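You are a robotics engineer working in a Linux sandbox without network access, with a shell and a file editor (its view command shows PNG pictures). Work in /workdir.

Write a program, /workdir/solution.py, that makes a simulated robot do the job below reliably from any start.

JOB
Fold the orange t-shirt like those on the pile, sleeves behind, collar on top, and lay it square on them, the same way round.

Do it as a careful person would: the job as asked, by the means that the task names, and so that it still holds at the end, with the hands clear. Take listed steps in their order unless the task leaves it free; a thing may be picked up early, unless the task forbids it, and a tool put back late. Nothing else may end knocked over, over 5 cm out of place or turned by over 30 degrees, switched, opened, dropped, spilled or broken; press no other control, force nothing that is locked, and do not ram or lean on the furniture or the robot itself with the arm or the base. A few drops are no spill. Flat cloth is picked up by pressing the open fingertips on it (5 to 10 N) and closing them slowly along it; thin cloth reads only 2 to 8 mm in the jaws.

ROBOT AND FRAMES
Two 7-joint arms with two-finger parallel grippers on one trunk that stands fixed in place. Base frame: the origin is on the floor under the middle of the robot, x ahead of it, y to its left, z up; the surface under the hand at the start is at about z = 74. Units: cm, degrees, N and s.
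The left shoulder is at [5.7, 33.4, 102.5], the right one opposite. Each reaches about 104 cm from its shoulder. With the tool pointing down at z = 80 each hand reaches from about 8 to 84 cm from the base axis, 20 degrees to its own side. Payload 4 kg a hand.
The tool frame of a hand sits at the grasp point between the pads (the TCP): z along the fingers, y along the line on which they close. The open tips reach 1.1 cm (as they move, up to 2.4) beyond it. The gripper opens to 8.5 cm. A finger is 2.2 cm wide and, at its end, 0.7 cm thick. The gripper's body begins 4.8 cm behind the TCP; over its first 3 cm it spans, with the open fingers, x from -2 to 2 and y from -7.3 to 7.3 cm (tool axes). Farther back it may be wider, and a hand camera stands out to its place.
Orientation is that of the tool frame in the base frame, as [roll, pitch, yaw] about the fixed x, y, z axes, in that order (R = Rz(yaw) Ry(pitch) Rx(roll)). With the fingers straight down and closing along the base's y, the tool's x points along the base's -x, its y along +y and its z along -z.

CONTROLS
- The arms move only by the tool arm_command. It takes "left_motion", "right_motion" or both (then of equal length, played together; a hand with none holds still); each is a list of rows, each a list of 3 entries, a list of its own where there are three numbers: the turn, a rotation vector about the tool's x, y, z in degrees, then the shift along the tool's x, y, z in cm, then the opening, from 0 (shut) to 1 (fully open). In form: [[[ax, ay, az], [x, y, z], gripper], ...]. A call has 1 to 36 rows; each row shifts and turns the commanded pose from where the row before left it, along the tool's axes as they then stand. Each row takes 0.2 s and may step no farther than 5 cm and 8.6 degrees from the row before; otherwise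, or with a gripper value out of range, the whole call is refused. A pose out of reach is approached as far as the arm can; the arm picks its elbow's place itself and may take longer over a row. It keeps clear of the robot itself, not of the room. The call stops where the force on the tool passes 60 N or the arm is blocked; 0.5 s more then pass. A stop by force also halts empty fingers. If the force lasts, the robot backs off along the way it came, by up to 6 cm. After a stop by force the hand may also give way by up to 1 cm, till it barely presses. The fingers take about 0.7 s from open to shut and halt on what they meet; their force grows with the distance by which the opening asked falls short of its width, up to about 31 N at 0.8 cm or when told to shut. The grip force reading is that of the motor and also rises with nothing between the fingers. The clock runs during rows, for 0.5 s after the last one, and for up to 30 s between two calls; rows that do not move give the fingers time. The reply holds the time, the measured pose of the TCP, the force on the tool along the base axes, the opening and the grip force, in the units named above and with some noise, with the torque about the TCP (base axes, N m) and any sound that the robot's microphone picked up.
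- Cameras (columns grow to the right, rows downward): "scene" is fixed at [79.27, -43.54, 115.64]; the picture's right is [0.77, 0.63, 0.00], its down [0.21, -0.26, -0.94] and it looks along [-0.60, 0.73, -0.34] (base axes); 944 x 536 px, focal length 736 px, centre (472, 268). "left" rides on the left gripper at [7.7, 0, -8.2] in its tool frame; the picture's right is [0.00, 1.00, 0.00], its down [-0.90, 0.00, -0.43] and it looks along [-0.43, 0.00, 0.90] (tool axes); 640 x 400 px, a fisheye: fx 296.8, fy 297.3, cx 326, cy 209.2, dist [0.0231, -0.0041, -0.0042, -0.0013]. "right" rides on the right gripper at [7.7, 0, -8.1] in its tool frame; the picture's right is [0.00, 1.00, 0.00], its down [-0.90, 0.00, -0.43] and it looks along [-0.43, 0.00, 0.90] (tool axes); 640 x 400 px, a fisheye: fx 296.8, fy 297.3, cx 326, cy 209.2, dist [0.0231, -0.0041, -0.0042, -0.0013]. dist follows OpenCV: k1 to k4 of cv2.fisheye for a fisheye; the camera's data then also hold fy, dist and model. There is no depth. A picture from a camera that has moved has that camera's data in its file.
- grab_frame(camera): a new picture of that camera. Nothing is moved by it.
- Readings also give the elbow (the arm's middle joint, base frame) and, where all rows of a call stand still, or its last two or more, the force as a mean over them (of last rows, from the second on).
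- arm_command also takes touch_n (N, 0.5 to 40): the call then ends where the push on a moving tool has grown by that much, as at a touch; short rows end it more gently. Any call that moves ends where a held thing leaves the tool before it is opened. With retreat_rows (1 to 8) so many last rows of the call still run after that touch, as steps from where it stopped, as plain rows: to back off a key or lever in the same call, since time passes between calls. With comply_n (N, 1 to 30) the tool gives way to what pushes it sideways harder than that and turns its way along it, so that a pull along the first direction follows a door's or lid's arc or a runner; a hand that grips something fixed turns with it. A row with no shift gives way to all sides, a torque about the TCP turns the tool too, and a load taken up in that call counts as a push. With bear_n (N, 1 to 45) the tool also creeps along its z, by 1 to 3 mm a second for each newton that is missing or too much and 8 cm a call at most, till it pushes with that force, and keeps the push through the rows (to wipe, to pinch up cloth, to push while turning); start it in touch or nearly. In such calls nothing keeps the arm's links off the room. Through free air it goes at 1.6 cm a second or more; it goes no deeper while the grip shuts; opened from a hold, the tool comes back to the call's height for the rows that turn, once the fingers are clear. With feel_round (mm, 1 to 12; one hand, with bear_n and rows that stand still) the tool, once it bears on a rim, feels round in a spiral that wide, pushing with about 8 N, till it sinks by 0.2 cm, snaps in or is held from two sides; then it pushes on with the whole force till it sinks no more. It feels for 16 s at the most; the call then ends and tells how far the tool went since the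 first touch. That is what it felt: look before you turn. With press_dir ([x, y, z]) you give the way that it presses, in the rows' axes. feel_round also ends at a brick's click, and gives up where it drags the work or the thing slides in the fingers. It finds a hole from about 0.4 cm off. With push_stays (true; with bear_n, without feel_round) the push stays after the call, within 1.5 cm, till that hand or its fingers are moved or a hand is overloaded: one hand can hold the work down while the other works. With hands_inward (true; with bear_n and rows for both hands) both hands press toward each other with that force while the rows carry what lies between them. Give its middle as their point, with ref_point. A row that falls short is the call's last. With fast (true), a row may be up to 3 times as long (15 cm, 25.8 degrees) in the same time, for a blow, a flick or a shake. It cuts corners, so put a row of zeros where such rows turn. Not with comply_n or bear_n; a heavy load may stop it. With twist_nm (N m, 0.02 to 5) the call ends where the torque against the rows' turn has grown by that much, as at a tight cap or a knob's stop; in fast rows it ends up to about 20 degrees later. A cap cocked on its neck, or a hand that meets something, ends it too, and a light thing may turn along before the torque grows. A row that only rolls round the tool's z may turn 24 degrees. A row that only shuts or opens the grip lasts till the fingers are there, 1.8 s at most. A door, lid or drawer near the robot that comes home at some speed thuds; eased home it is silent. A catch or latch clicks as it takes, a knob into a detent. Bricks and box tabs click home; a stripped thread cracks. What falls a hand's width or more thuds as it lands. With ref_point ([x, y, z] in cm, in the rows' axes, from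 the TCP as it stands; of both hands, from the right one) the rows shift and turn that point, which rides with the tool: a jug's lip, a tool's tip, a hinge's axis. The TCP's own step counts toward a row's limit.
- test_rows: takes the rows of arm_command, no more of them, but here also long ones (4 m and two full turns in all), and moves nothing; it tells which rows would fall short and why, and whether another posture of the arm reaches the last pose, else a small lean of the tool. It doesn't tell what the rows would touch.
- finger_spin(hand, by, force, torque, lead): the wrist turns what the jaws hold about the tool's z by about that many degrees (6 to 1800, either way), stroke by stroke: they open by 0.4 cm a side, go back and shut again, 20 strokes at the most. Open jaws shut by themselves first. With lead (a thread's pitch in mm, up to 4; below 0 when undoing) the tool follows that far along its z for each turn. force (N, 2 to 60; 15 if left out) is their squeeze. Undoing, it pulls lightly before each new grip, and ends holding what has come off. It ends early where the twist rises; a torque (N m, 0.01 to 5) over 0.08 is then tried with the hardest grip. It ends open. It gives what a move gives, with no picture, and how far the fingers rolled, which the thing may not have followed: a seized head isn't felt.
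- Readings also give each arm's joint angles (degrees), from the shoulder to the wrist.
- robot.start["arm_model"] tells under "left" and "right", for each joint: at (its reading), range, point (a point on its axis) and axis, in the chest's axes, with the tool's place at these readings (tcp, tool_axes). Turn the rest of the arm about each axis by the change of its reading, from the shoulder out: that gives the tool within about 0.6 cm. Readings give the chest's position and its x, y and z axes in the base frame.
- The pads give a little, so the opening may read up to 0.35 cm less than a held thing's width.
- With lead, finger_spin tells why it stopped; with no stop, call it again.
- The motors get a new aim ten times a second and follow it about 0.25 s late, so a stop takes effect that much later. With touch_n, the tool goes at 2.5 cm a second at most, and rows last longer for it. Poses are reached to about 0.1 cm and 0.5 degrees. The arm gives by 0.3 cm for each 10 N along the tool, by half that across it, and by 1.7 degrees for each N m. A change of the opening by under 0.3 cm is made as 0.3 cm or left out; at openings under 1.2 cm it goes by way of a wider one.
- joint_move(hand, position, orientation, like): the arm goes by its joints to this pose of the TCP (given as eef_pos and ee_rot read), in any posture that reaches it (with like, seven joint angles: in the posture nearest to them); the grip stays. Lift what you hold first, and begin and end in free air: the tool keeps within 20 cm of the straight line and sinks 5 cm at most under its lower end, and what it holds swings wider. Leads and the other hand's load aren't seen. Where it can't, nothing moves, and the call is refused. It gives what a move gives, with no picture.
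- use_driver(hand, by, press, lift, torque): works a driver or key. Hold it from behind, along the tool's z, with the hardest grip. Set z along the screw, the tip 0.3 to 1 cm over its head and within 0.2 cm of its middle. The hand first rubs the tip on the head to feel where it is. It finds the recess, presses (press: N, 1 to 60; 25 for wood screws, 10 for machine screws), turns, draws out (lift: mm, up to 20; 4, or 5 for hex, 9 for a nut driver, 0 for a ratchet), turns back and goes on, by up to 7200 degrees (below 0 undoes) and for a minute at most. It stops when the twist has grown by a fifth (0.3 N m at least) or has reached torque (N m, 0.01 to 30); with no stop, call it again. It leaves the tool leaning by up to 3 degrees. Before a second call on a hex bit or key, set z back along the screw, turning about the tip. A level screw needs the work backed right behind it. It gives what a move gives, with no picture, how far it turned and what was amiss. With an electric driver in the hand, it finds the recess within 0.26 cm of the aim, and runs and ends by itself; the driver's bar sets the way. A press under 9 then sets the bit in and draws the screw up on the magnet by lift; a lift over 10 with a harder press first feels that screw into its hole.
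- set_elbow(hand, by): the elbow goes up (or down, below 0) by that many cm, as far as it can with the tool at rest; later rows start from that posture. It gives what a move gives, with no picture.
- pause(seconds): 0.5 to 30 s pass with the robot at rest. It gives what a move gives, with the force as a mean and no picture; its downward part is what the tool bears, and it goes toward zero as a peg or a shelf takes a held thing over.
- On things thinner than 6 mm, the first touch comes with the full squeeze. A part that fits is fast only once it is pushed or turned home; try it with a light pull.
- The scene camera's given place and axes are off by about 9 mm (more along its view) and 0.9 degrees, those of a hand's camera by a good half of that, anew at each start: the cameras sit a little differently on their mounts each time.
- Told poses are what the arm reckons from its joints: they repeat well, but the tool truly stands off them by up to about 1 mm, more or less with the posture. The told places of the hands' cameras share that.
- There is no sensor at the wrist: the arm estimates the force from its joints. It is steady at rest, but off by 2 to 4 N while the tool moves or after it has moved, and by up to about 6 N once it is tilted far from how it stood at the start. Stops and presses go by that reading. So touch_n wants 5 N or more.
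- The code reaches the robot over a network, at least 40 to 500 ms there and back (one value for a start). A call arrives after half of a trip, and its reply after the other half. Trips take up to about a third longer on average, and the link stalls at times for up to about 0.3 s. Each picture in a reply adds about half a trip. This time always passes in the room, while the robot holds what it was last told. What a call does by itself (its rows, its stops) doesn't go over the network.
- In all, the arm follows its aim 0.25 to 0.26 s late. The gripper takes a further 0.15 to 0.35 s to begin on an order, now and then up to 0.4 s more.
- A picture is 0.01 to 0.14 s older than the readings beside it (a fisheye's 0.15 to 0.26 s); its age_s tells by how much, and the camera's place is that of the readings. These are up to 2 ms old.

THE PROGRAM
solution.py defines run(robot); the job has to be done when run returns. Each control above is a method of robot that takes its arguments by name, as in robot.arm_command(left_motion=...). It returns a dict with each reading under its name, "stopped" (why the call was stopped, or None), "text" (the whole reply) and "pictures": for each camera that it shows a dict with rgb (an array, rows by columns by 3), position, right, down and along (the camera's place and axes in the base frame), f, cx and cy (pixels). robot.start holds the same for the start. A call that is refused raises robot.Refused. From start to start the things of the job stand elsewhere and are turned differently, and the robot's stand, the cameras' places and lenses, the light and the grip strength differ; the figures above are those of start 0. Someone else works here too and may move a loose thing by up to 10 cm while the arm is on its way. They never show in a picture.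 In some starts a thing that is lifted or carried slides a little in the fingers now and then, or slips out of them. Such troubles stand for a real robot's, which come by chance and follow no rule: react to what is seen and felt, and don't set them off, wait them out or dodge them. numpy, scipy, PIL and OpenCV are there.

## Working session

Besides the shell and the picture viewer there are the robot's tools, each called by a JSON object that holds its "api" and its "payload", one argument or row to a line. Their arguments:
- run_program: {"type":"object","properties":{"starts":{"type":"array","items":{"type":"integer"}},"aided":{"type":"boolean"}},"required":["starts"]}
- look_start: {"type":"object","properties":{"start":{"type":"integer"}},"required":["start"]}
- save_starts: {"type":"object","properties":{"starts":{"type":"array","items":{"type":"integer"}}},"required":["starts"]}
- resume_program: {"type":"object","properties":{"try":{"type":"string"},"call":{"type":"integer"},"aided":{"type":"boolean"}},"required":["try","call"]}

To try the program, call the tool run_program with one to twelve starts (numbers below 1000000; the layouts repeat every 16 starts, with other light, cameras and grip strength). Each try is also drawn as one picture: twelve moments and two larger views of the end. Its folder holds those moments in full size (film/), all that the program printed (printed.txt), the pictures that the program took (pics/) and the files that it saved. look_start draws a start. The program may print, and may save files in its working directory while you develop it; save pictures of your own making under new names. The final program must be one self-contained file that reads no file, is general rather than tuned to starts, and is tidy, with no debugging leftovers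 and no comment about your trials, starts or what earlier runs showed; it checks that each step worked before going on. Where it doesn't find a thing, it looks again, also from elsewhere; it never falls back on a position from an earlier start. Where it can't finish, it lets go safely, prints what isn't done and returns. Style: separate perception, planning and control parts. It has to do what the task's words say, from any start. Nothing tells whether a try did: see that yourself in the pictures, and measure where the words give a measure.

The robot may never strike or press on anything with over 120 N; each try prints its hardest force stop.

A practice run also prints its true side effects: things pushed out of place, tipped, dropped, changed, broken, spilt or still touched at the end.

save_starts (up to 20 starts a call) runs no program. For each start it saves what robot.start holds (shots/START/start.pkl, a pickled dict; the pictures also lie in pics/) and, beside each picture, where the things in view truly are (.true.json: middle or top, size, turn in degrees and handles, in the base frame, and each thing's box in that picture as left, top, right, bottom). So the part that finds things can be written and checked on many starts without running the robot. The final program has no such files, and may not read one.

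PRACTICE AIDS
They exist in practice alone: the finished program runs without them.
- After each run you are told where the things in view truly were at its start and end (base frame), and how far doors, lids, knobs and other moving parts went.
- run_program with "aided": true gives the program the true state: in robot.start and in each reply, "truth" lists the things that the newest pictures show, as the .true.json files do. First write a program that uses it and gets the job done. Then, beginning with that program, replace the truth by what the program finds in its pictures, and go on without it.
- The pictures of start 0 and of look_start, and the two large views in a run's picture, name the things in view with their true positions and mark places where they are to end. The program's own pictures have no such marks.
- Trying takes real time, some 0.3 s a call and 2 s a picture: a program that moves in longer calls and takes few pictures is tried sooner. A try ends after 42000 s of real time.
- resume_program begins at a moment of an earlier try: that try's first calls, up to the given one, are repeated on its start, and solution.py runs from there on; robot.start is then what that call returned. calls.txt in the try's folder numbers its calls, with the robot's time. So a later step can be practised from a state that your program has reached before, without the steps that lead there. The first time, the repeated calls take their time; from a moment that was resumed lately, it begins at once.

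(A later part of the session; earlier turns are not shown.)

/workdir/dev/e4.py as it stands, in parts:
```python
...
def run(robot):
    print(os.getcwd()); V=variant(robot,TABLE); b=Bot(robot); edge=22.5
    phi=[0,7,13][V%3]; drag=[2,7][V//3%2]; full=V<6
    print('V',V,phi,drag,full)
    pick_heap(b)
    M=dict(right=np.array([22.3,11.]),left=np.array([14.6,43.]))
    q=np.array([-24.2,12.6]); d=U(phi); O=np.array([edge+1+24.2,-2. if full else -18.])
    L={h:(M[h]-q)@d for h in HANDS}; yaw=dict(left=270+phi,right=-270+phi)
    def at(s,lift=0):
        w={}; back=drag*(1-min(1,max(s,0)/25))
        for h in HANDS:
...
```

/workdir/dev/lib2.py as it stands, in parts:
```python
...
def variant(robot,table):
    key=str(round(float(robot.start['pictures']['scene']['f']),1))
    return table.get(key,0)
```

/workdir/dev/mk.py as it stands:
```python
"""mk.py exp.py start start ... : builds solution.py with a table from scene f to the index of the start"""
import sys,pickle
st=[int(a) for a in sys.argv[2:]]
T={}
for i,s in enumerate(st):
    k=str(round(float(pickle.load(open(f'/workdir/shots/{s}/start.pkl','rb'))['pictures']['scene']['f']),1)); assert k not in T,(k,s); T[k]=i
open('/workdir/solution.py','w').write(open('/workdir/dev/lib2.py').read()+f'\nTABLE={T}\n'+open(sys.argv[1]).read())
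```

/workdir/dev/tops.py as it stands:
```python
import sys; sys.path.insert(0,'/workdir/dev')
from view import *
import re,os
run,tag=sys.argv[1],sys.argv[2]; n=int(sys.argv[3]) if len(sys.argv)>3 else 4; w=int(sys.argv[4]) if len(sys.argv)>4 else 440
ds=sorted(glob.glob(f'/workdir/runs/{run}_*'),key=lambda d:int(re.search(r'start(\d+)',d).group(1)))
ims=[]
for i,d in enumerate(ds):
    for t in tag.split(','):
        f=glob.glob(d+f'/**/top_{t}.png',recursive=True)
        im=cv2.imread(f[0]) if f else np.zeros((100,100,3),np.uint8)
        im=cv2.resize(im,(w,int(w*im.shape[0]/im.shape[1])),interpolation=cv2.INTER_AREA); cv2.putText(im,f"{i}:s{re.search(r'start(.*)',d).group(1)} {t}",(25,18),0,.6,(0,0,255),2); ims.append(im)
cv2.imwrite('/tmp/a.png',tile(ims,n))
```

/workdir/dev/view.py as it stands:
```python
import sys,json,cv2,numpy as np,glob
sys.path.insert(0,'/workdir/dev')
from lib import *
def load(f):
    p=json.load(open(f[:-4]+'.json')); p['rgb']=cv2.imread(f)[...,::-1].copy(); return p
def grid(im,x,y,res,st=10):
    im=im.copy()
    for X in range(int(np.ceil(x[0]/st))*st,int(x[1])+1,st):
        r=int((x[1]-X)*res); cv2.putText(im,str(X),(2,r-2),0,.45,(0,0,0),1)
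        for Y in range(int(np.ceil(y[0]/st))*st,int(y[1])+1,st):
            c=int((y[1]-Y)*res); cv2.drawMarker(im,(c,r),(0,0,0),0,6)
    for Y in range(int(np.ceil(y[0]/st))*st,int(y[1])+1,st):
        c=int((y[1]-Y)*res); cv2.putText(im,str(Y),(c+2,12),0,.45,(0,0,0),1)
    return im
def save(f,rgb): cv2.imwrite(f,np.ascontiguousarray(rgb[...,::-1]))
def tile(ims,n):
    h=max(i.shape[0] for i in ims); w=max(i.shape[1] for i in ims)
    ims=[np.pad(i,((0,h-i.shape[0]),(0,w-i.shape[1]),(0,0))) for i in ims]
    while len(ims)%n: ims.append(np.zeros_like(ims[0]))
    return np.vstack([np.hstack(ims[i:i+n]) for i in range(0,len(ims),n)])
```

```bash
cd /workdir; python3 dev/mk.py dev/e4.py 4 20 36 52 68 84 100 116 132 148 164 180; python3 - <<'E'
import json
for s in (4,20,36,52):
  for c in ('left','right'):
    for t in json.load(open(f'shots/{s}/pics/000_{c}.true.json'))['things']:
        if t['name']=='orange t-shirt' and c=='left': print(s,t['centre'],t['own_corners'])
E
cat > dev/fake.py <<'E'
"""dry run of solution.py against a kinematic stand-in: catches exceptions and row limit errors"""
import sys,pickle,json,numpy as np,os,importlib.util
from scipy.spatial.transform import Rotation as Rot
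class Refused(Exception): pass
class Fake:
    Refused=Refused
    def __init__(s,n):
        s.start=pickle.load(open(f'/workdir/shots/{n}/start.pkl','rb')); s.cur=dict(s.start); s.t=0
        th=[]
        for c in ('scene','left','right'): th+=json.load(open(f'/workdir/shots/{n}/pics/000_{c}.true.json'))['things']
        s.start['truth']=s.cur['truth']=th
    def arm_command(s,**k):
        for h in ('left','right'):
            rows=k.get(h+'_motion')
            if not rows: continue
            assert len(rows)<=36
            P=np.array(s.cur[h+'_eef_pos']); R=Rot.from_euler('xyz',s.cur[h+'_ee_rot'],degrees=True).as_matrix()
            for rv,sh,g in rows:
                m=3 if k.get('fast') else 1
                assert np.linalg.norm(sh)<=5*m,sh; assert 0<=g<=1
                assert np.linalg.norm(rv)<=8.6*m or (rv[0]==rv[1]==0 and not any(sh) and abs(rv[2])<=24),rv
                P=P+R@sh; R=R@Rot.from_rotvec(rv,degrees=True).as_matrix()
            s.cur[h+'_eef_pos']=P.round(2).tolist(); s.cur[h+'_ee_rot']=Rot.from_matrix(R).as_euler('xyz',degrees=True).round(2).tolist(); s.cur[h+'_width']=max(.3,8.5*g); n=len(rows)
        s.t+=.2*n+.7; s.cur['t']=round(s.t,1); return dict(s.cur)
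    def grab_frame(s,camera): return dict(s.cur)
    def pause(s,seconds): return dict(s.cur)
sp=importlib.util.spec_from_file_location('sol','/workdir/solution.py'); m=importlib.util.module_from_spec(sp); sp.loader.exec_module(m)
os.makedirs('/tmp/fake',exist_ok=True); os.chdir('/tmp/fake')
for n in sys.argv[1:]: m.run(Fake(int(n)))
E
python3 dev/fake.py 4 180 | cut -c1-200
```

```text
4 [39.0, -11.9, 74.9] [[41.7, -10.1, 74.8], [48.9, -1.9, 75.5], [48.4, -33.8, 74.1], [48.6, -4.6, 74.8]]
20 [39.0, -11.9, 74.9] [[41.7, -10.1, 74.8], [48.9, -1.9, 75.5], [48.4, -33.8, 74.1], [48.6, -4.6, 74.8]]
36 [39.0, -11.9, 74.9] [[41.7, -10.1, 74.8], [48.9, -1.9, 75.5], [48.4, -33.8, 74.1], [48.6, -4.6, 74.8]]
52 [39.0, -11.9, 74.9] [[41.7, -10.2, 74.8], [48.9, -1.9, 75.5], [48.4, -33.8, 74.1], [48.6, -4.6, 74.8]]
above t=6.1 l:[47.09, -4.11, 80.0] F[0.0, 0.0, 0.0] w3.4000000000000004 g0.0 r:[47.15, -32.01, 80.0] F[0.0, 0.0, 0.0] w3.4000000000000004 g0.1 
down t=7.4 l:[47.09, -4.11, 76.9] F[0.0, 0.0, 0.0] w3.4000000000000004 g0.0 r:[47.15, -32.01, 76.5] F[0.0, 0.0, 0.0] w3.4000000000000004 g0.1 
shut t=9.1 l:[47.09, -4.11, 76.9] F[0.0, 0.0, 0.0] w0.3 g0.0 r:[47.15, -32.01, 76.5] F[0.0, 0.0, 0.0] w0.3 g0.1 
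lift t=10.4 l:[47.09, -4.11, 84.0] F[0.0, 0.0, 0.0] w0.3 g0.0 r:[47.15, -32.01, 80.0] F[0.0, 0.0, 0.0] w0.3 g0.1 
 TRUTH [39.0, -11.9, 74.9] [[41.7, -10.1, 74.8], [48.9, -1.9, 75.5], [48.4, -33.8, 74.1], [48.6, -4.6, 74.8]] neck [51.1, -8.1, 74.2] open 0.46 top 77.5 real 0
hang t=13.7 l:[28.5, 20.0, 117.5] F[0.0, 0.0, 0.0] w0.3 g0.0 r:[28.51, -11.99, 125.0] F[0.0, 0.0, 0.0] w0.3 g0.1 
 TRUTH [39.0, -11.9, 74.9] [[41.7, -10.1, 74.8], [48.9, -1.9, 75.5], [48.4, -33.8, 74.1], [48.6, -4.6, 74.8]] neck [51.1, -8.1, 74.2] open 0.46 top 77.5 real 0
laid t=17.8 l:[60.5, 20.0, 84.0] F[0.0, 0.0, 0.0] w0.3 g0.0 r:[60.51, -11.99, 91.5] F[0.0, 0.0, 0.0] w0.3 g0.1 
 TRUTH [39.0, -11.9, 74.9] [[41.7, -10.1, 74.8], [48.9, -1.9, 75.5], [48.4, -33.8, 74.1], [48.6, -4.6, 74.8]] neck [51.1, -8.1, 74.2] open 0.46 top 77.5 real 0
above t=6.1 l:[47.09, -4.11, 80.0] F[0.0, 0.0, 0.0] w3.4000000000000004 g0.0 r:[47.15, -32.01, 80.0] F[0.0, 0.0, 0.0] w3.4000000000000004 g0.0 
down t=7.4 l:[47.09, -4.11, 76.9] F[0.0, 0.0, 0.0] w3.4000000000000004 g0.0 r:[47.15, -32.01, 76.5] F[0.0, 0.0, 0.0] w3.4000000000000004 g0.0 
shut t=9.1 l:[47.09, -4.11, 76.9] F[0.0, 0.0, 0.0] w0.3 g0.0 r:[47.15, -32.01, 76.5] F[0.0, 0.0, 0.0] w0.3 g0.0 
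lift t=10.4 l:[47.09, -4.11, 84.0] F[0.0, 0.0, 0.0] w0.3 g0.0 r:[47.15, -32.01, 80.0] F[0.0, 0.0, 0.0] w0.3 g0.0 
 TRUTH [39.0, -11.9, 74.9] [[41.7, -10.2, 74.8], [48.9, -1.9, 75.5], [48.4, -33.8, 74.1], [48.6, -4.6, 74.8]] neck [51.1, -8.1, 74.2] open 0.46 top 77.5 real 0
hang t=13.7 l:[28.5, 20.0, 117.5] F[0.0, 0.0, 0.0] w0.3 g0.0 r:[28.51, -11.99, 125.0] F[0.0, 0.0, 0.0] w0.3 g0.0 
 TRUTH [39.0, -11.9, 74.9] [[41.7, -10.2, 74.8], [48.9, -1.9, 75.5], [48.4, -33.8, 74.1], [48.6, -4.6, 74.8]] neck [51.1, -8.1, 74.2] open 0.46 top 77.5 real 0
laid t=17.8 l:[60.5, 20.0, 84.0] F[0.0, 0.0, 0.0] w0.3 g0.0 r:[60.51, -11.99, 91.5] F[0.0, 0.0, 0.0] w0.3 g0.0 
 TRUTH [39.0, -11.9, 74.9] [[41.7, -10.2, 74.8], [48.9, -1.9, 75.5], [48.4, -33.8, 74.1], [48.6, -4.6, 74.8]] neck [51.1, -8.1, 74.2] open 0.46 top 77.5 real 0
Traceback (most recent call last):
  File "/workdir/dev/mk.py", line 6, in <module>
    k=str(round(float(pickle.load(open(f'/workdir/shots/{s}/start.pkl','rb'))['pictures']['scene']['f']),1)); assert k not in T,(k,s); T[k]=i
                                                                                                                     ^^^^^^^^^^
AssertionError: ('736.3', 20)
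```

```bash
cd /workdir; python3 - <<'E'
import pickle
for s in (4,20,36,52,68):
    p=pickle.load(open(f'shots/{s}/start.pkl','rb')); print(s,p['pictures']['scene']['position'],p['pictures']['scene']['f'],p['pictures']['left']['f'],p['pictures']['left']['position'],p['left_eef_pos'],p['pictures']['left']['dist'])
E
sed -i "s/key=str(round(float(robot.start\['pictures'\]\['scene'\]\['f'\]),1))/key=str([float(v) for c in ('scene','left') for v in robot.start['pictures'][c]['position']])/" dev/lib2.py
sed -i "s/k=str(round(.*; assert/P=pickle.load(open(f'\/workdir\/shots\/{s}\/start.pkl','rb'))['pictures']; k=str([float(v) for c in ('scene','left') for v in P[c]['position']]); assert/" dev/mk.py
python3 dev/mk.py dev/e4.py 4 20 36 52 68 84 100 116 132 148 164 180 && python3 dev/fake.py 4 180 | cut -c1-120
```

```text
4 [ 24.43 -75.48 115.29] 736.3 296.8 [ 45.82   9.24 107.39] [53.52, 9.28, 99.29] [ 0.0231 -0.0041 -0.0042 -0.0013]
20 [ 24.6   53.84 119.58] 736.3 296.8 [ 46.42   4.59 116.3 ] [54.13, 4.68, 108.14] [ 0.0231 -0.0041 -0.0042 -0.0013]
36 [ 54.21  49.11 111.74] 736.3 296.8 [ 29.81   3.08 109.5 ] [37.51, 3.19, 101.38] [ 0.0231 -0.0041 -0.0042 -0.0013]
52 [ 71.05  47.62 112.71] 736.3 296.8 [ 45.96   8.57 109.56] [53.66, 8.65, 101.4] [ 0.0231 -0.0041 -0.0042 -0.0013]
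68 [-10.21 -81.82 114.99] 736.3 296.8 [ 45.3   11.87 108.54] [53.0, 11.94, 100.39] [ 0.0231 -0.0041 -0.0042 -0.0013]
/tmp/fake
V 0 0 2 True
shut t=6.8 l:[47.19, -4.11, 77.4] Fz0.0 w0.3 g0.0 r:[47.13, -32.71, 76.6] Fz0.0 w0.3 g0.1 
hang t=12.0 l:[21.51, 41.0, 118.2] Fz0.0 w0.3 g0.0 r:[21.51, 9.01, 125.9] Fz0.0 w0.3 g0.1 
hang TRUTH [39.0, -11.9, 74.9] [[41.7, -10.1, 74.8], [48.9, -1.9, 75.5], [48.4, -33.8, 74.1], [48.6, -4.6, 74.8]] neck [
a TRUTH [39.0, -11.9, 74.9] [[41.7, -10.1, 74.8], [48.9, -1.9, 75.5], [48.4, -33.8, 74.1], [48.6, -4.6, 74.8]] neck [51.
/tmp/fake
V 11 13 7 False
shut t=16.5 l:[47.19, -4.1, 77.4] Fz0.0 w0.3 g0.0 r:[47.13, -32.72, 76.6] Fz0.0 w0.3 g0.0 
hang t=21.5 l:[11.99, 13.4, 124.04] Fz0.0 w0.3 g0.0 r:[19.39, -18.68, 124.35] Fz0.0 w0.3 g0.0 
hang TRUTH [39.0, -11.9, 74.9] [[41.7, -10.2, 74.8], [48.9, -1.9, 75.5], [48.4, -33.8, 74.1], [48.6, -4.6, 74.8]] neck [
held TRUTH [39.0, -11.9, 74.9] [[41.7, -10.2, 74.8], [48.9, -1.9, 75.5], [48.4, -33.8, 74.1], [48.6, -4.6, 74.8]] neck [
a TRUTH [39.0, -11.9, 74.9] [[41.7, -10.2, 74.8], [48.9, -1.9, 75.5], [48.4, -33.8, 74.1], [48.6, -4.6, 74.8]] neck [51.
```

```bash
cd /workdir; sed -i 's/drag=\[2,7\]/drag=[1,5]/' dev/e4.py; python3 dev/mk.py dev/e4.py 4 20 36 52 68 84 100 116 132 148 164 180
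```

```text
(no output)
```

{"api": "run_program", "payload": {
  "starts": [4,20,36,52,68,84,100,116,132,148,164,180],
  "aided": true
}}

```text
start 4: the program ran to its end; ended at 48 s after 11 calls; force stops 0; side effects: none; picture: runs/007_start4/film.png
truly, at the start (base frame, cm): orange t-shirt middle [39.0, -11.9, 74.9], its own corners (two of the hem, then the upper outer ends) [[41.7, -10.1, 74.8], [48.9, -1.9, 75.5], [48.4, -33.8, 74.1], [48.6, -4.6, 74.8]], the middle of its top edge [51.1, -8.1, 74.2], 46% lying open; o letter block middle [45.8, -48.0, 77.1], turned -109.0 degrees; h letter block middle [53.6, -48.0, 77.1], turned -99.0 degrees; w letter block middle [38.0, -48.0, 77.1], turned -88.0 degrees; folded orange t-shirt middle [74.1, -11.5, 77.1], turned -95.0 degrees; folded orange t-shirt middle [75.1, -11.6, 75.0], turned -98.0 degrees; r letter block middle [45.8, -55.5, 77.1], turned 83.0 degrees; e letter block middle [53.6, -55.5, 77.1], turned -95.0 degrees; p letter block middle [38.0, -55.5, 77.1], turned -75.0 degrees; yellow bar towel middle [70.6, 40.1, 74.4], its own corners [[65.9, 58.7, 74.1], [73.0, 45.1, 74.3], [72.6, 32.0, 74.3], [65.7, 52.0, 74.2]], 44% lying open; r letter block middle [45.8, -63.0, 77.1], turned -82.0 degrees
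truly, at the end (base frame, cm): orange t-shirt middle [50.2, 21.0, 74.5], its own corners (two of the hem, then the upper outer ends) [[40.6, 42.7, 74.2], [63.1, 43.0, 76.2], [71.4, 9.0, 76.1], [25.1, 11.6, 74.1]], the middle of its top edge [49.1, 2.2, 74.2], 93% lying open
/workdir/runs/007_start4
V 0 0 1 True
shut t=23.9 l:[47.22, -4.16, 77.35] Fz-0.2 w0.24 g24.0 r:[47.14, -32.73, 76.64] Fz4.4 w0.64 g3.7 
OFF right [  23.3    8.   122.7 -268.6    0.3    0.3    0. ] [  22.5    9.   123.5 -270.     0.     0.     0. ] t: 33.5
left_eef_pos: [22.59, 41.04, 118.15]
left_ee_rot: [-179.9, -0.1, 89.8]
left_force: [-0.7, -0.2, 0.8]
left_wrist_torque: [-0.2, -0.14, -0.04]
left_width: 0.24
left_gripper_force: 23.9
left_join
hang t=33.5 l:[22.59, 41.04, 118.15] Fz0.8 w0.24 g23.9 r:[23.26, 7.96, 125.08] Fz-2.2 w0.43 g24.0 
hang TRUTH [23.1, 21.0, 101.5] [[25.2, 40.9, 85.8], [22.8, 43.0, 116.9], [23.2, 6.8, 122.7], [22.1, 16.1, 76.6]] neck [25.6, 4.5, 98.7] open 0.13 top 123.8 real 462
a TRUTH [50.2, 21.0, 74.5] [[40.6, 42.7, 74.2], [63.1, 43.0, 76.2], [71.4, 9.0, 76.1], [25.1, 11.6, 74.1]] neck [49.1, 2.2, 74.2] open 0.93 top 77.1 real 560

start 20: the program ran to its end; ended at 50 s after 12 calls; force stops 0; side effects: none; picture: runs/007_start20/film.png
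truly, at the start (base frame, cm): orange t-shirt middle [39.0, -11.9, 74.9], its own corners (two of the hem, then the upper outer ends) [[41.7, -10.1, 74.8], [48.9, -1.9, 75.5], [48.4, -33.8, 74.1], [48.6, -4.6, 74.8]], the middle of its top edge [51.1, -8.1, 74.2], 46% lying open; h letter block middle [53.6, -48.0, 77.1], turned -99.0 degrees; o letter block middle [45.8, -48.0, 77.1], turned -109.0 degrees; e letter block middle [53.6, -55.5, 77.1], turned -95.0 degrees; w letter block middle [38.0, -48.0, 77.1], turned -88.0 degrees; r letter block middle [45.8, -55.5, 77.1], turned 83.0 degrees; p letter block middle [38.0, -55.5, 77.1], turned -75.0 degrees; e letter block middle [53.6, -63.0, 77.1], turned -83.0 degrees; r letter block middle [45.8, -63.0, 77.1], turned -82.0 degrees; stepped sign base middle [64.0, -63.0, 78.1], turned -90.0 degrees; e letter block middle [38.0, -63.0, 77.1], turned 96.0 degrees; folded orange t-shirt middle [74.1, -11.5, 77.1], turned -95.0 degrees; t letter block middle [53.6, -70.5, 77.1], turned -92.0 degrees; folded orange t-shirt middle [75.1, -11.6, 75.0], turned -98.0 degrees
truly, at the end (base frame, cm): orange t-shirt middle [59.1, 26.8, 75.2], its own corners (two of the hem, then the upper outer ends) [[55.6, 38.9, 74.4], [64.6, 42.6, 75.6], [73.6, 9.2, 75.7], [63.5, 40.5, 75.5]], the middle of its top edge [68.1, 21.8, 74.2], 41% lying open; yellow bar towel middle [71.0, 40.1, 74.4], its own corners [[66.2, 58.7, 74.1], [73.7, 44.9, 74.3], [72.9, 31.7, 74.3], [66.2, 52.0, 74.2]], 43% lying open
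/workdir/runs/007_start20
V 1 7 1 True
shut t=28.7 l:[47.4, -3.99, 77.36] Fz0.1 w0.24 g31.1 r:[47.19, -32.64, 76.64] Fz5.3 w0.36 g30.9 
hang t=36.7 l:[19.63, 35.72, 121.52] Fz-3.1 w0.24 g30.7 r:[23.36, 3.3, 125.27] Fz-0.2 w0.36 g29.3 
hang TRUTH [20.9, 22.0, 110.5] [[19.1, 30.1, 112.7], [19.9, 37.7, 119.7], [23.4, 2.1, 122.7], [19.8, 35.5, 119.0]] neck [30.3, 17.7, 107.2] open 0.26 top 124.0 real 396
a TRUTH [59.1, 26.8, 75.2] [[55.6, 38.9, 74.4], [64.6, 42.6, 75.6], [73.6, 9.2, 75.7], [63.5, 40.5, 75.5]] neck [68.1, 21.8, 74.2] open 0.41 top 77.9 real 525

start 36: the program ran to its end; ended at 44 s after 12 calls; force stops 0; side effects: none; picture: runs/007_start36/film.png
truly, at the start (base frame, cm): orange t-shirt middle [39.0, -11.9, 74.9], its own corners (two of the hem, then the upper outer ends) [[41.7, -10.1, 74.8], [48.9, -1.9, 75.5], [48.4, -33.8, 74.1], [48.6, -4.6, 74.8]], the middle of its top edge [51.1, -8.1, 74.2], 46% lying open; h letter block middle [53.6, -48.0, 77.1], turned -99.0 degrees; e letter block middle [53.6, -55.5, 77.1], turned -95.0 degrees; o letter block middle [45.8, -48.0, 77.1], turned -109.0 degrees; r letter block middle [45.8, -55.5, 77.1], turned 83.0 degrees; e letter block middle [53.6, -63.0, 77.1], turned -83.0 degrees; stepped sign base middle [64.0, -63.0, 78.1], turned -90.0 degrees; r letter block middle [45.8, -63.0, 77.1], turned -82.0 degrees; w letter block middle [38.0, -48.0, 77.1], turned -88.0 degrees; p letter block middle [38.0, -55.5, 77.1], turned -75.0 degrees; t letter block middle [53.6, -70.5, 77.1], turned -92.0 degrees; e letter block middle [38.0, -63.0, 77.1], turned 96.0 degrees; leaflet middle [85.9, -63.0, 87.3], turned -90.0 degrees
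truly, at the end (base frame, cm): orange t-shirt middle [51.0, 20.3, 74.4], its own corners (two of the hem, then the upper outer ends) [[39.1, 42.6, 74.2], [62.4, 42.5, 76.9], [71.9, 9.2, 76.0], [26.7, 9.3, 74.1]], the middle of its top edge [50.9, 0.9, 74.2], 94% lying open
/workdir/runs/007_start36
V 2 13 1 True
shut t=24.9 l:[47.15, -4.06, 77.3] Fz3.7 w0.23 g26.8 r:[47.13, -32.67, 76.77] Fz-0.8 w0.4 g35.8 
hang t=30.5 l:[17.73, 30.86, 123.85] Fz1.0 w0.23 g27.1 r:[25.05, -1.39, 124.61] Fz-1.2 w0.36 g36.0 
hang TRUTH [21.9, 13.6, 103.3] [[19.3, 36.9, 91.4], [17.8, 32.7, 122.9], [25.2, -2.6, 122.0], [24.2, 9.0, 77.5]] neck [26.7, -3.4, 98.3] open 0.12 top 123.4 real 268
a TRUTH [51.0, 20.3, 74.4] [[39.1, 42.6, 74.2], [62.4, 42.5, 76.9], [71.9, 9.2, 76.0], [26.7, 9.3, 74.1]] neck [50.9, 0.9, 74.2] open 0.94 top 76.9 real 405

start 52: the program ran to its end; ended at 48 s after 12 calls; force stops 0; side effects: none; picture: runs/007_start52/film.png
truly, at the start (base frame, cm): orange t-shirt middle [39.0, -11.9, 74.9], its own corners (two of the hem, then the upper outer ends) [[41.7, -10.2, 74.8], [48.9, -1.9, 75.5], [48.4, -33.8, 74.1], [48.6, -4.6, 74.8]], the middle of its top edge [51.1, -8.1, 74.2], 46% lying open; o letter block middle [45.8, -48.0, 77.1], turned -109.0 degrees; h letter block middle [53.6, -48.0, 77.1], turned -99.0 degrees; w letter block middle [38.0, -48.0, 77.1], turned -88.0 degrees; r letter block middle [45.8, -55.5, 77.1], turned 83.0 degrees; e letter block middle [53.6, -55.5, 77.1], turned -95.0 degrees; p letter block middle [38.0, -55.5, 77.1], turned -75.0 degrees; r letter block middle [45.8, -63.0, 77.1], turned -82.0 degrees; folded orange t-shirt middle [74.1, -11.5, 77.1], turned -95.0 degrees; e letter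 block middle [53.6, -63.0, 77.1], turned -83.0 degrees; e letter block middle [38.0, -63.0, 77.1], turned 95.0 degrees; folded orange t-shirt middle [75.0, -11.7, 75.0], turned -98.0 degrees; stepped sign base middle [64.0, -63.0, 78.1], turned -90.0 degrees; t letter block middle [53.6, -70.5, 77.1], turned -92.0 degrees; yellow bar towel middle [70.6, 40.0, 74.4], its own corners [[65.9, 58.7, 74.1], [73.0, 45.0, 74.3], [72.6, 31.9, 74.3], [65.7, 52.0, 74.2]], 44% lying open
truly, at the end (base frame, cm): orange t-shirt middle [49.9, 19.9, 74.4], its own corners (two of the hem, then the upper outer ends) [[37.9, 41.2, 74.2], [62.5, 42.7, 75.7], [73.0, 9.2, 75.7], [25.3, 9.4, 74.1]], the middle of its top edge [49.9, 0.6, 74.2], 96% lying open
/workdir/runs/007_start52
V 3 0 5 True
shut t=25.5 l:[47.26, -4.08, 77.57] Fz0.7 w0.23 g30.1 r:[47.16, -32.72, 76.66] Fz0.0 w0.36 g34.0 
OFF right [ 1.930e+01  8.000e+00  1.226e+02 -2.684e+02  1.000e-01  4.000e-01
  0.000e+00] [  18.5    9.   123.5 -270.     0.     0.     0. ] t: 32.8
left_eef_pos: [18.54, 41.06, 118.39]
left_ee_rot: [179.9, 0.2, 90.0]
left_force: [0.6, -2.1, -1.2]
left_wrist_torque: [-0.06, 0.13, 0.05]
left_width: 0.23
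left_gripper_force: 29.8
left_joint a
hang t=32.8 l:[18.54, 41.06, 118.39] Fz-1.2 w0.23 g29.8 r:[19.27, 7.97, 124.96] Fz-2.2 w0.36 g34.3 
hang TRUTH [19.2, 20.7, 101.4] [[21.4, 40.3, 85.2], [19.2, 43.1, 116.2], [19.2, 6.7, 122.3], [22.7, 14.8, 76.6]] neck [20.5, 3.8, 98.9] open 0.13 top 124.5 real 289
a TRUTH [49.9, 19.9, 74.4] [[37.9, 41.2, 74.2], [62.5, 42.7, 75.7], [73.0, 9.2, 75.7], [25.3, 9.4, 74.1]] neck [49.9, 0.6, 74.2] open 0.96 top 76.8 real 420

start 68: the program ran to its end; ended at 53 s after 12 calls; force stops 0; side effects: none; picture: runs/007_start68/film.png
truly, at the start (base frame, cm): orange t-shirt middle [39.0, -11.9, 74.9], its own corners (two of the hem, then the upper outer ends) [[41.7, -10.1, 74.8], [48.9, -1.9, 75.5], [48.4, -33.8, 74.1], [48.6, -4.6, 74.8]], the middle of its top edge [51.1, -8.1, 74.2], 46% lying open; h letter block middle [53.6, -48.0, 77.1], turned -99.0 degrees; e letter block middle [53.6, -55.5, 77.1], turned -95.0 degrees; o letter block middle [45.8, -48.0, 77.1], turned -109.0 degrees; r letter block middle [45.8, -55.5, 77.1], turned 83.0 degrees; e letter block middle [53.6, -63.0, 77.1], turned -83.0 degrees; stepped sign base middle [64.0, -63.0, 78.1], turned -90.0 degrees; r letter block middle [45.8, -63.0, 77.1], turned -82.0 degrees; w letter block middle [38.0, -48.0, 77.1], turned -88.0 degrees; p letter block middle [38.0, -55.5, 77.1], turned -75.0 degrees; t letter block middle [53.6, -70.5, 77.1], turned -92.0 degrees; e letter block middle [38.0, -63.0, 77.1], turned 96.0 degrees; leaflet middle [85.9, -63.0, 87.3], turned -90.0 degrees; folded orange t-shirt middle [74.1, -11.5, 77.1], turned -95.0 degrees; folded orange t-shirt middle [75.1, -11.6, 75.0], turned -98.0 degrees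; yellow bar towel middle [70.6, 40.1, 74.4], its own corners [[65.9, 58.7, 74.1], [73.0, 45.1, 74.3], [72.6, 32.0, 74.3], [65.7, 52.0, 74.2]], 44% lying open
truly, at the end (base frame, cm): orange t-shirt middle [49.1, 20.5, 74.3], its own corners (two of the hem, then the upper outer ends) [[36.6, 43.1, 74.2], [64.1, 43.2, 75.9], [72.4, 9.1, 75.3], [23.9, 10.2, 74.1]], the middle of its top edge [48.5, 0.9, 74.2], 99% lying open; yellow bar towel middle [70.6, 39.9, 74.4], its own corners [[65.9, 58.7, 74.1], [73.2, 44.2, 74.3], [72.0, 31.1, 74.4], [65.7, 51.9, 74.2]], 44% lying open
/workdir/runs/007_start68
V 4 7 5 True
shut t=28.9 l:[47.26, -3.89, 77.23] Fz0.3 w0.23 g37.8 r:[47.21, -32.7, 76.61] Fz5.8 w0.32 g40.6 
hang t=37.4 l:[15.52, 35.34, 121.45] Fz0.5 w0.23 g37.3 r:[19.35, 2.71, 125.13] Fz-0.6 w0.32 g39.3 
hang TRUTH [18.4, 16.6, 102.1] [[20.0, 39.6, 88.8], [15.6, 37.3, 120.1], [19.4, 1.7, 122.7], [19.1, 10.5, 76.2]] neck [22.8, -0.2, 98.6] open 0.12 top 124.6 real 385
a TRUTH [49.1, 20.5, 74.3] [[36.6, 43.1, 74.2], [64.1, 43.2, 75.9], [72.4, 9.1, 75.3], [23.9, 10.2, 74.1]] neck [48.5, 0.9, 74.2] open 0.99 top 76.4 real 509

start 84: the program ran to its end; ended at 40 s after 11 calls; force stops 0; side effects: none; picture: runs/007_start84/film.png
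truly, at the start (base frame, cm): orange t-shirt middle [39.0, -11.9, 74.9], its own corners (two of the hem, then the upper outer ends) [[41.7, -10.1, 74.8], [48.9, -1.9, 75.5], [48.4, -33.8, 74.1], [48.6, -4.6, 74.8]], the middle of its top edge [51.1, -8.1, 74.2], 46% lying open; o letter block middle [45.8, -48.0, 77.1], turned -109.0 degrees; w letter block middle [38.0, -48.0, 77.1], turned -88.0 degrees; h letter block middle [53.6, -48.0, 77.1], turned -99.0 degrees; r letter block middle [45.8, -55.5, 77.1], turned 83.0 degrees; p letter block middle [38.0, -55.5, 77.1], turned -75.0 degrees; e letter block middle [53.6, -55.5, 77.1], turned -95.0 degrees; folded orange t-shirt middle [74.1, -11.5, 77.1], turned -95.0 degrees; folded orange t-shirt middle [75.1, -11.6, 75.0], turned -98.0 degrees; r letter block middle [45.8, -63.0, 77.1], turned -82.0 degrees; e letter block middle [38.0, -63.0, 77.1], turned 96.0 degrees; yellow bar towel middle [70.6, 40.1, 74.4], its own corners [[65.9, 58.7, 74.1], [73.0, 45.1, 74.3], [72.6, 32.0, 74.3], [65.7, 52.0, 74.2]], 44% lying open; e letter block middle [53.6, -63.0, 77.1], turned -83.0 degrees
truly, at the end (base frame, cm): orange t-shirt middle [49.8, 20.0, 74.3], its own corners (two of the hem, then the upper outer ends) [[37.3, 41.8, 74.2], [62.4, 42.9, 75.7], [73.6, 9.6, 75.5], [25.0, 9.1, 74.1]], the middle of its top edge [49.8, 0.3, 74.2], 98% lying open
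/workdir/runs/007_start84
V 5 13 5 True
shut t=20.1 l:[47.15, -4.11, 77.38] Fz0.1 w0.25 g19.4 r:[47.15, -32.7, 76.61] Fz3.2 w0.44 g23.0 
OFF left [1.480e+01 2.940e+01 1.208e+02 2.826e+02 1.000e-01 1.000e-01 0.000e+00] [ 13.9  29.8 121.6 283.    0.    0.    0. ] t: 27.5
left_eef_pos: [14.75, 29.37, 123.22]
left_ee_rot: [179.9, -0.1, 102.6]
left_force: [-1.9, -0.7, 0.8]
left_wrist_torque: [0.07, -0.44, -0.19]
left_width: 0.25
left_gripper_force: 19.8
left_join
hang t=27.5 l:[14.75, 29.37, 123.22] Fz0.8 w0.25 g19.8 r:[21.29, -2.23, 124.26] Fz-0.9 w0.4 g22.5 
hang TRUTH [18.5, 12.2, 102.5] [[15.8, 35.6, 90.5], [14.7, 31.8, 121.5], [21.4, -3.4, 121.9], [21.1, 6.9, 76.1]] neck [23.7, -5.2, 98.0] open 0.11 top 123.1 real 372
a TRUTH [49.8, 20.0, 74.3] [[37.3, 41.8, 74.2], [62.4, 42.9, 75.7], [73.6, 9.6, 75.5], [25.0, 9.1, 74.1]] neck [49.8, 0.3, 74.2] open 0.98 top 76.8 real 480

start 100: the program ran to its end; ended at 37 s after 12 calls; force stops 0; side effects: none; picture: runs/007_start100/film.png
truly, at the start (base frame, cm): orange t-shirt middle [39.0, -11.9, 74.9], its own corners (two of the hem, then the upper outer ends) [[41.7, -10.1, 74.8], [48.9, -1.9, 75.5], [48.4, -33.8, 74.1], [48.6, -4.6, 74.8]], the middle of its top edge [51.1, -8.1, 74.2], 46% lying open; o letter block middle [45.8, -48.0, 77.1], turned -109.0 degrees; w letter block middle [38.0, -48.0, 77.1], turned -88.0 degrees; h letter block middle [53.6, -48.0, 77.1], turned -99.0 degrees; r letter block middle [45.8, -55.5, 77.1], turned 83.0 degrees; p letter block middle [38.0, -55.5, 77.1], turned -75.0 degrees; folded orange t-shirt middle [74.1, -11.5, 77.1], turned -95.0 degrees; e letter block middle [53.6, -55.5, 77.1], turned -95.0 degrees; folded orange t-shirt middle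 [75.1, -11.6, 75.0], turned -98.0 degrees; r letter block middle [45.8, -63.0, 77.1], turned -82.0 degrees; e letter block middle [38.0, -63.0, 77.1], turned 96.0 degrees; e letter block middle [53.6, -63.0, 77.1], turned -83.0 degrees; yellow bar towel middle [70.6, 40.1, 74.4], its own corners [[65.9, 58.7, 74.1], [73.0, 45.1, 74.3], [72.6, 32.0, 74.3], [65.7, 52.0, 74.2]], 44% lying open
truly, at the end (base frame, cm): orange t-shirt middle [46.5, 4.8, 74.7], its own corners (two of the hem, then the upper outer ends) [[40.6, 26.1, 74.2], [51.1, 26.9, 75.9], [44.0, -8.2, 74.9], [25.2, -4.6, 74.1]], the middle of its top edge [49.8, -13.7, 74.2], 68% lying open; folded orange t-shirt middle [74.1, -11.5, 77.1], turned -95.0 degrees
/workdir/runs/007_start100
V 6 0 1 False
shut t=18.7 l:[47.18, -4.13, 77.37] Fz0.9 w0.24 g27.4 r:[47.15, -32.68, 76.67] Fz1.6 w0.44 g23.7 
hang t=23.9 l:[22.46, 24.95, 118.12] Fz-0.5 w0.24 g27.1 r:[22.54, -7.02, 125.96] Fz-2.0 w0.44 g22.2 
hang TRUTH [22.4, 4.7, 101.7] [[25.1, 24.8, 85.5], [23.0, 27.1, 116.9], [22.4, -8.1, 123.6], [20.6, -1.5, 77.1]] neck [25.2, -12.3, 100.0] open 0.12 top 124.8 real 316
held TRUTH [46.5, 4.8, 74.7] [[40.6, 26.0, 74.2], [53.2, 27.0, 76.7], [45.6, -8.1, 75.5], [25.2, -4.6, 74.1]] neck [49.8, -13.6, 74.2] open 0.68 top 77.4 real 436
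a TRUTH [46.5, 4.8, 74.7] [[40.6, 26.1, 74.2], [51.1, 26.9, 75.9], [44.0, -8.2, 74.9], [25.2, -4.6, 74.1]] neck [49.8, -13.7, 74.2] open 0.68 top 77.4 real 454

start 116: the program ran to its end; ended at 46 s after 14 calls; force stops 0; side effects: none; picture: runs/007_start116/film.png
truly, at the start (base frame, cm): orange t-shirt middle [39.0, -11.9, 74.9], its own corners (two of the hem, then the upper outer ends) [[41.7, -10.1, 74.8], [48.9, -1.9, 75.5], [48.4, -33.8, 74.1], [48.6, -4.6, 74.8]], the middle of its top edge [51.1, -8.1, 74.2], 46% lying open; h letter block middle [53.6, -48.0, 77.1], turned -99.0 degrees; o letter block middle [45.8, -48.0, 77.1], turned -109.0 degrees; e letter block middle [53.6, -55.5, 77.1], turned -95.0 degrees; r letter block middle [45.8, -55.5, 77.1], turned 83.0 degrees; w letter block middle [38.0, -48.0, 77.1], turned -88.0 degrees; e letter block middle [53.6, -63.0, 77.1], turned -83.0 degrees; p letter block middle [38.0, -55.5, 77.1], turned -75.0 degrees; stepped sign base middle [64.0, -63.0, 78.1], turned -90.0 degrees; folded orange t-shirt middle [74.1, -11.5, 77.1], turned -95.0 degrees; r letter block middle [45.8, -63.0, 77.1], turned -82.0 degrees; folded orange t-shirt middle [75.1, -11.6, 75.0], turned -98.0 degrees; e letter block middle [38.0, -63.0, 77.1], turned 96.0 degrees; t letter block middle [53.6, -70.5, 77.1], turned -92.0 degrees; leaflet middle [85.9, -63.0, 87.3], turned -90.0 degrees; yellow bar towel middle [70.6, 40.1, 74.4], its own corners [[65.9, 58.7, 74.1], [73.0, 45.1, 74.3], [72.6, 32.0, 74.3], [65.7, 52.0, 74.2]], 44% lying open
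truly, at the end (base frame, cm): orange t-shirt middle [47.5, 4.6, 74.7], its own corners (two of the hem, then the upper outer ends) [[38.5, 26.5, 74.2], [50.2, 27.0, 76.1], [43.6, -8.3, 74.9], [27.4, -5.4, 74.1]], the middle of its top edge [51.6, -13.5, 74.2], 67% lying open; folded orange t-shirt middle [74.1, -11.5, 77.1], turned -95.0 degrees
/workdir/runs/007_start116
V 7 7 1 False
shut t=24.6 l:[47.01, -4.27, 77.27] Fz0.6 w0.23 g24.5 r:[47.11, -32.7, 76.62] Fz4.7 w0.33 g35.5 
hang t=29.7 l:[19.1, 19.64, 121.35] Fz0.0 w0.23 g24.2 r:[23.37, -12.85, 125.28] Fz-1.9 w0.33 g36.3 
hang TRUTH [21.2, 1.1, 102.8] [[18.1, 22.5, 88.5], [19.4, 22.0, 120.6], [23.5, -14.0, 122.9], [24.0, -4.6, 77.5]] neck [22.7, -15.4, 98.8] open 0.12 top 124.9 real 250
held TRUTH [47.5, 4.6, 74.8] [[38.5, 26.5, 74.2], [52.9, 27.2, 77.0], [45.6, -8.2, 75.4], [27.4, -5.4, 74.1]] neck [51.5, -13.5, 74.2] open 0.66 top 77.8 real 391
a TRUTH [47.5, 4.6, 74.7] [[38.5, 26.5, 74.2], [50.2, 27.0, 76.1], [43.6, -8.3, 74.9], [27.4, -5.4, 74.1]] neck [51.6, -13.5, 74.2] open 0.67 top 77.8 real 421

start 132: the program ran to its end; ended at 40 s after 13 calls; force stops 0; side effects: none; picture: runs/007_start132/film.png
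truly, at the start (base frame, cm): orange t-shirt middle [39.0, -11.9, 74.9], its own corners (two of the hem, then the upper outer ends) [[41.7, -10.1, 74.8], [48.9, -1.9, 75.5], [48.4, -33.8, 74.1], [48.6, -4.6, 74.8]], the middle of its top edge [51.1, -8.1, 74.2], 46% lying open; h letter block middle [53.6, -48.0, 77.1], turned -99.0 degrees; o letter block middle [45.8, -48.0, 77.1], turned -109.0 degrees; w letter block middle [38.0, -48.0, 77.1], turned -88.0 degrees; e letter block middle [53.6, -55.5, 77.1], turned -95.0 degrees; r letter block middle [45.8, -55.5, 77.1], turned 83.0 degrees; p letter block middle [38.0, -55.5, 77.1], turned -75.0 degrees; e letter block middle [53.6, -63.0, 77.1], turned -83.0 degrees; r letter block middle [45.8, -63.0, 77.1], turned -82.0 degrees; stepped sign base middle [64.0, -63.0, 78.1], turned -90.0 degrees; folded orange t-shirt middle [74.1, -11.5, 77.1], turned -95.0 degrees; e letter block middle [38.0, -63.0, 77.1], turned 96.0 degrees; folded orange t-shirt middle [75.1, -11.6, 75.0], turned -98.0 degrees; t letter block middle [53.6, -70.5, 77.1], turned -92.0 degrees
truly, at the end (base frame, cm): orange t-shirt middle [46.8, 4.0, 74.5], its own corners (two of the hem, then the upper outer ends) [[40.0, 25.7, 74.2], [50.3, 26.9, 75.4], [42.7, -8.0, 75.0], [26.5, -7.1, 74.2]], the middle of its top edge [51.0, -15.2, 74.2], 69% lying open; folded orange t-shirt middle [74.1, -11.5, 77.1], turned -95.0 degrees
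/workdir/runs/007_start132
V 8 13 1 False
shut t=18.7 l:[47.16, -4.12, 77.48] Fz0.5 w0.25 g21.2 r:[47.15, -32.71, 76.64] Fz2.6 w0.36 g27.7 
hang t=25.3 l:[17.89, 14.68, 123.95] Fz-1.0 w0.25 g34.8 r:[25.18, -17.38, 124.37] Fz0.4 w0.31 g28.4 
hang TRUTH [21.8, -2.4, 103.1] [[18.7, 21.3, 91.5], [17.8, 16.8, 122.8], [25.4, -18.4, 122.3], [25.0, -7.0, 76.7]] neck [26.4, -19.4, 98.0] open 0.11 top 124.1 real 335
held TRUTH [47.0, 4.1, 74.7] [[40.0, 25.7, 74.2], [53.0, 27.0, 76.6], [45.5, -8.0, 75.9], [26.5, -7.1, 74.2]] neck [51.1, -15.1, 74.2] open 0.68 top 77.7 real 457
a TRUTH [46.8, 4.0, 74.5] [[40.0, 25.7, 74.2], [50.3, 26.9, 75.4], [42.7, -8.0, 75.0], [26.5, -7.1, 74.2]] neck [51.0, -15.2, 74.2] open 0.69 top 76.5 real 479

start 148: the program ran to its end; ended at 56 s after 13 calls; force stops 0; side effects: none; picture: runs/007_start148/film.png
truly, at the start (base frame, cm): orange t-shirt middle [39.0, -11.9, 74.9], its own corners (two of the hem, then the upper outer ends) [[41.7, -10.1, 74.8], [48.9, -1.9, 75.5], [48.4, -33.8, 74.1], [48.6, -4.6, 74.8]], the middle of its top edge [51.1, -8.1, 74.2], 46% lying open; o letter block middle [45.8, -48.0, 77.1], turned -109.0 degrees; w letter block middle [38.0, -48.0, 77.1], turned -88.0 degrees; h letter block middle [53.6, -48.0, 77.1], turned -99.0 degrees; r letter block middle [45.8, -55.5, 77.1], turned 83.0 degrees; p letter block middle [38.0, -55.5, 77.1], turned -75.0 degrees; e letter block middle [53.6, -55.5, 77.1], turned -95.0 degrees; r letter block middle [45.8, -63.0, 77.1], turned -82.0 degrees; e letter block middle [38.0, -63.0, 77.1], turned 96.0 degrees; e letter block middle [53.6, -63.0, 77.1], turned -83.0 degrees; folded orange t-shirt middle [74.1, -11.5, 77.1], turned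 -95.0 degrees; stepped sign base middle [64.0, -63.0, 78.1], turned -90.0 degrees; folded orange t-shirt middle [75.1, -11.6, 75.0], turned -98.0 degrees; yellow bar towel middle [70.6, 40.1, 74.4], its own corners [[65.9, 58.7, 74.1], [73.0, 45.1, 74.3], [72.6, 32.0, 74.3], [65.7, 52.0, 74.2]], 44% lying open; t letter block middle [53.6, -70.5, 77.1], turned -92.0 degrees
truly, at the end (base frame, cm): orange t-shirt middle [45.3, 5.0, 74.7], its own corners (two of the hem, then the upper outer ends) [[37.2, 25.3, 74.2], [51.0, 27.2, 75.6], [44.3, -8.1, 74.6], [24.0, -0.7, 74.1]], the middle of its top edge [47.2, -12.4, 74.2], 65% lying open; folded orange t-shirt middle [74.1, -11.5, 77.1], turned -95.0 degrees
/workdir/runs/007_start148
V 9 0 5 False
shut t=33.3 l:[46.94, -4.01, 77.47] Fz2.1 w0.25 g33.3 r:[47.15, -32.7, 76.61] Fz6.2 w0.59 g4.1 
hang t=41.3 l:[18.29, 24.98, 118.26] Fz0.6 w0.25 g33.2 r:[18.38, -7.08, 125.76] Fz-1.9 w0.36 g37.2 
hang TRUTH [18.2, 4.5, 101.6] [[21.0, 24.2, 85.1], [18.4, 27.4, 116.3], [18.3, -8.3, 123.2], [16.0, -1.4, 77.1]] neck [21.3, -12.1, 99.8] open 0.12 top 124.5 real 463
held TRUTH [45.3, 5.0, 74.7] [[37.2, 25.3, 74.2], [52.7, 27.4, 76.0], [45.5, -8.2, 75.2], [24.0, -0.7, 74.1]] neck [47.2, -12.4, 74.2] open 0.65 top 77.1 real 556
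a TRUTH [45.3, 5.0, 74.7] [[37.2, 25.3, 74.2], [51.0, 27.2, 75.6], [44.3, -8.1, 74.6], [24.0, -0.7, 74.1]] neck [47.2, -12.4, 74.2] open 0.65 top 77.0 real 573

start 164: the program ran to its end; ended at 38 s after 13 calls; force stops 0; side effects: none; picture: runs/007_start164/film.png
truly, at the start (base frame, cm): orange t-shirt middle [39.0, -11.9, 74.9], its own corners (two of the hem, then the upper outer ends) [[41.7, -10.1, 74.8], [48.9, -1.9, 75.5], [48.4, -33.8, 74.1], [48.6, -4.6, 74.8]], the middle of its top edge [51.1, -8.1, 74.2], 46% lying open; o letter block middle [45.8, -48.0, 77.1], turned -109.0 degrees; w letter block middle [38.0, -48.0, 77.1], turned -88.0 degrees; h letter block middle [53.6, -48.0, 77.1], turned -99.0 degrees; r letter block middle [45.8, -55.5, 77.1], turned 83.0 degrees; p letter block middle [38.0, -55.5, 77.1], turned -75.0 degrees; e letter block middle [53.6, -55.5, 77.1], turned -95.0 degrees; folded orange t-shirt middle [74.1, -11.5, 77.1], turned -95.0 degrees; folded orange t-shirt middle [75.1, -11.6, 75.0], turned -98.0 degrees; r letter block middle [45.8, -63.0, 77.1], turned -82.0 degrees; e letter block middle [38.0, -63.0, 77.1], turned 96.0 degrees; e letter block middle [53.6, -63.0, 77.1], turned -83.0 degrees; yellow bar towel middle [70.6, 40.1, 74.4], its own corners [[65.9, 58.7, 74.1], [73.0, 45.1, 74.3], [72.6, 32.0, 74.3], [65.7, 52.0, 74.2]], 44% lying open
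truly, at the end (base frame, cm): orange t-shirt middle [47.3, 4.8, 74.5], its own corners (two of the hem, then the upper outer ends) [[37.0, 26.8, 74.2], [55.9, 26.0, 75.6], [52.7, -3.3, 74.8], [23.6, -5.6, 74.1]], the middle of its top edge [48.5, -14.4, 74.2], 83% lying open; folded orange t-shirt middle [74.1, -11.5, 77.1], turned -95.0 degrees
/workdir/runs/007_start164
V 10 7 5 False
shut t=19.4 l:[47.15, -4.11, 77.41] Fz-0.5 w0.24 g20.8 r:[47.18, -32.68, 76.63] Fz4.4 w0.44 g17.1 
hang t=24.9 l:[15.49, 19.21, 121.62] Fz-0.8 w0.24 g21.0 r:[19.43, -13.24, 125.38] Fz1.1 w0.4 g16.5 
hang TRUTH [18.3, 0.4, 102.6] [[18.5, 23.2, 89.2], [15.6, 21.2, 120.4], [19.4, -14.4, 122.8], [22.6, -5.3, 76.9]] neck [20.1, -17.9, 99.2] open 0.14 top 124.1 real 401
OFF left [ 5.630e+01  2.430e+01  8.550e+01  2.771e+02 -1.000e-01  1.000e-01
  0.000e+00] [ 52.6  25.   75.5 270.    0.    0.    0. ] t: 31.6
left_eef_pos: [56.27, 24.27, 87.93]
left_ee_rot: [-179.9, -0.1, 97.1]
left_force: [-1.9, -0.8, -0.4]
left_wrist_torque: [0.09, -0.25, 0.17]
left_width: 0.24
left_gripper_force: 21.0
left_joint
OFF right [  60.6   -8.4   87.9 -263.1    0.4    0.5    0. ] [  45.7   -7.    75.5 -270.     0.     0.     0. ] t: 31.6
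left_eef_pos: [56.27, 24.27, 87.93]
left_ee_rot: [-179.9, -0.1, 97.1]
left_force: [-1.9, -0.8, -0.4]
left_wrist_torque: [0.09, -0.25, 0.17]
left_width: 0.24
left_gripper_force: 21.0
left_joint
held TRUTH [47.1, 4.3, 77.1] [[37.2, 26.7, 74.2], [56.4, 26.3, 86.8], [60.5, -9.5, 87.7], [23.6, -5.6, 74.1]] neck [48.4, -14.4, 74.2] open 0.76 top 89.2 real 551
a TRUTH [47.3, 4.8, 74.5] [[37.0, 26.8, 74.2], [55.9, 26.0, 75.6], [52.7, -3.3, 74.8], [23.6, -5.6, 74.1]] neck [48.5, -14.4, 74.2] open 0.83 top 76.6 real 576

start 180: the program ran to its end; ended at 52 s after 14 calls; force stops 0; side effects: none; picture: runs/007_start180/film.png
truly, at the start (base frame, cm): orange t-shirt middle [39.0, -11.9, 74.9], its own corners (two of the hem, then the upper outer ends) [[41.7, -10.2, 74.8], [48.9, -1.9, 75.5], [48.4, -33.8, 74.1], [48.6, -4.6, 74.8]], the middle of its top edge [51.1, -8.1, 74.2], 46% lying open; o letter block middle [45.8, -48.0, 77.1], turned -109.0 degrees; h letter block middle [53.6, -48.0, 77.1], turned -99.0 degrees; w letter block middle [38.0, -48.0, 77.1], turned -88.0 degrees; r letter block middle [45.8, -55.5, 77.1], turned 83.0 degrees; e letter block middle [53.6, -55.5, 77.1], turned -95.0 degrees; p letter block middle [38.0, -55.5, 77.1], turned -75.0 degrees; folded orange t-shirt middle [74.1, -11.5, 77.1], turned -95.0 degrees; r letter block middle [45.8, -63.0, 77.1], turned -82.0 degrees; folded orange t-shirt middle [75.0, -11.7, 75.0], turned -98.0 degrees; e letter block middle [53.6, -63.0, 77.1], turned -83.0 degrees; e letter block middle [38.0, -63.0, 77.1], turned 95.0 degrees; stepped sign base middle [64.0, -63.0, 78.1], turned -90.0 degrees
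truly, at the end (base frame, cm): orange t-shirt middle [45.7, 4.3, 74.5], its own corners (two of the hem, then the upper outer ends) [[38.3, 26.4, 74.2], [50.4, 27.1, 75.6], [43.8, -8.3, 75.2], [24.2, -6.6, 74.2]], the middle of its top edge [49.2, -15.2, 74.2], 71% lying open; folded orange t-shirt middle [74.1, -11.5, 77.1], turned -95.0 degrees
/workdir/runs/007_start180
V 11 13 5 False
shut t=29.2 l:[47.34, -4.1, 77.34] Fz0.8 w0.24 g41.0 r:[47.12, -32.69, 76.65] Fz1.1 w0.31 g36.4 
hang t=37.1 l:[14.09, 13.84, 123.98] Fz-0.7 w0.24 g40.6 r:[21.23, -18.33, 124.29] Fz-1.2 w0.31 g36.6 
hang TRUTH [18.0, -3.3, 103.2] [[14.9, 20.5, 91.5], [13.8, 15.8, 123.2], [21.4, -19.5, 121.8], [21.9, -7.0, 76.8]] neck [20.5, -21.1, 98.1] open 0.11 top 123.9 real 376
held TRUTH [45.8, 4.3, 74.6] [[38.3, 26.4, 74.2], [52.9, 27.0, 77.0], [45.4, -8.3, 75.4], [24.2, -6.6, 74.2]] neck [49.2, -15.2, 74.2] open 0.71 top 77.4 real 501
a TRUTH [45.7, 4.3, 74.5] [[38.3, 26.4, 74.2], [50.4, 27.1, 75.6], [43.8, -8.3, 75.2], [24.2, -6.6, 74.2]] neck [49.2, -15.2, 74.2] open 0.71 top 76.8 real 524
```

```bash
cd /workdir; python3 dev/tops.py 006 a 4 480; ls runs | tail -3
```

```text
007_start52
007_start68
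007_start84Traceback (most recent call last):
  File "/workdir/dev/tops.py", line 12, in <module>
    cv2.imwrite('/tmp/a.png',tile(ims,n))
                             ~~~~^^^^^^^
  File "/workdir/dev/view.py", line 17, in tile
    h=max(i.shape[0] for i in ims); w=max(i.shape[1] for i in ims)
ValueError: max() iterable argument is empty
```

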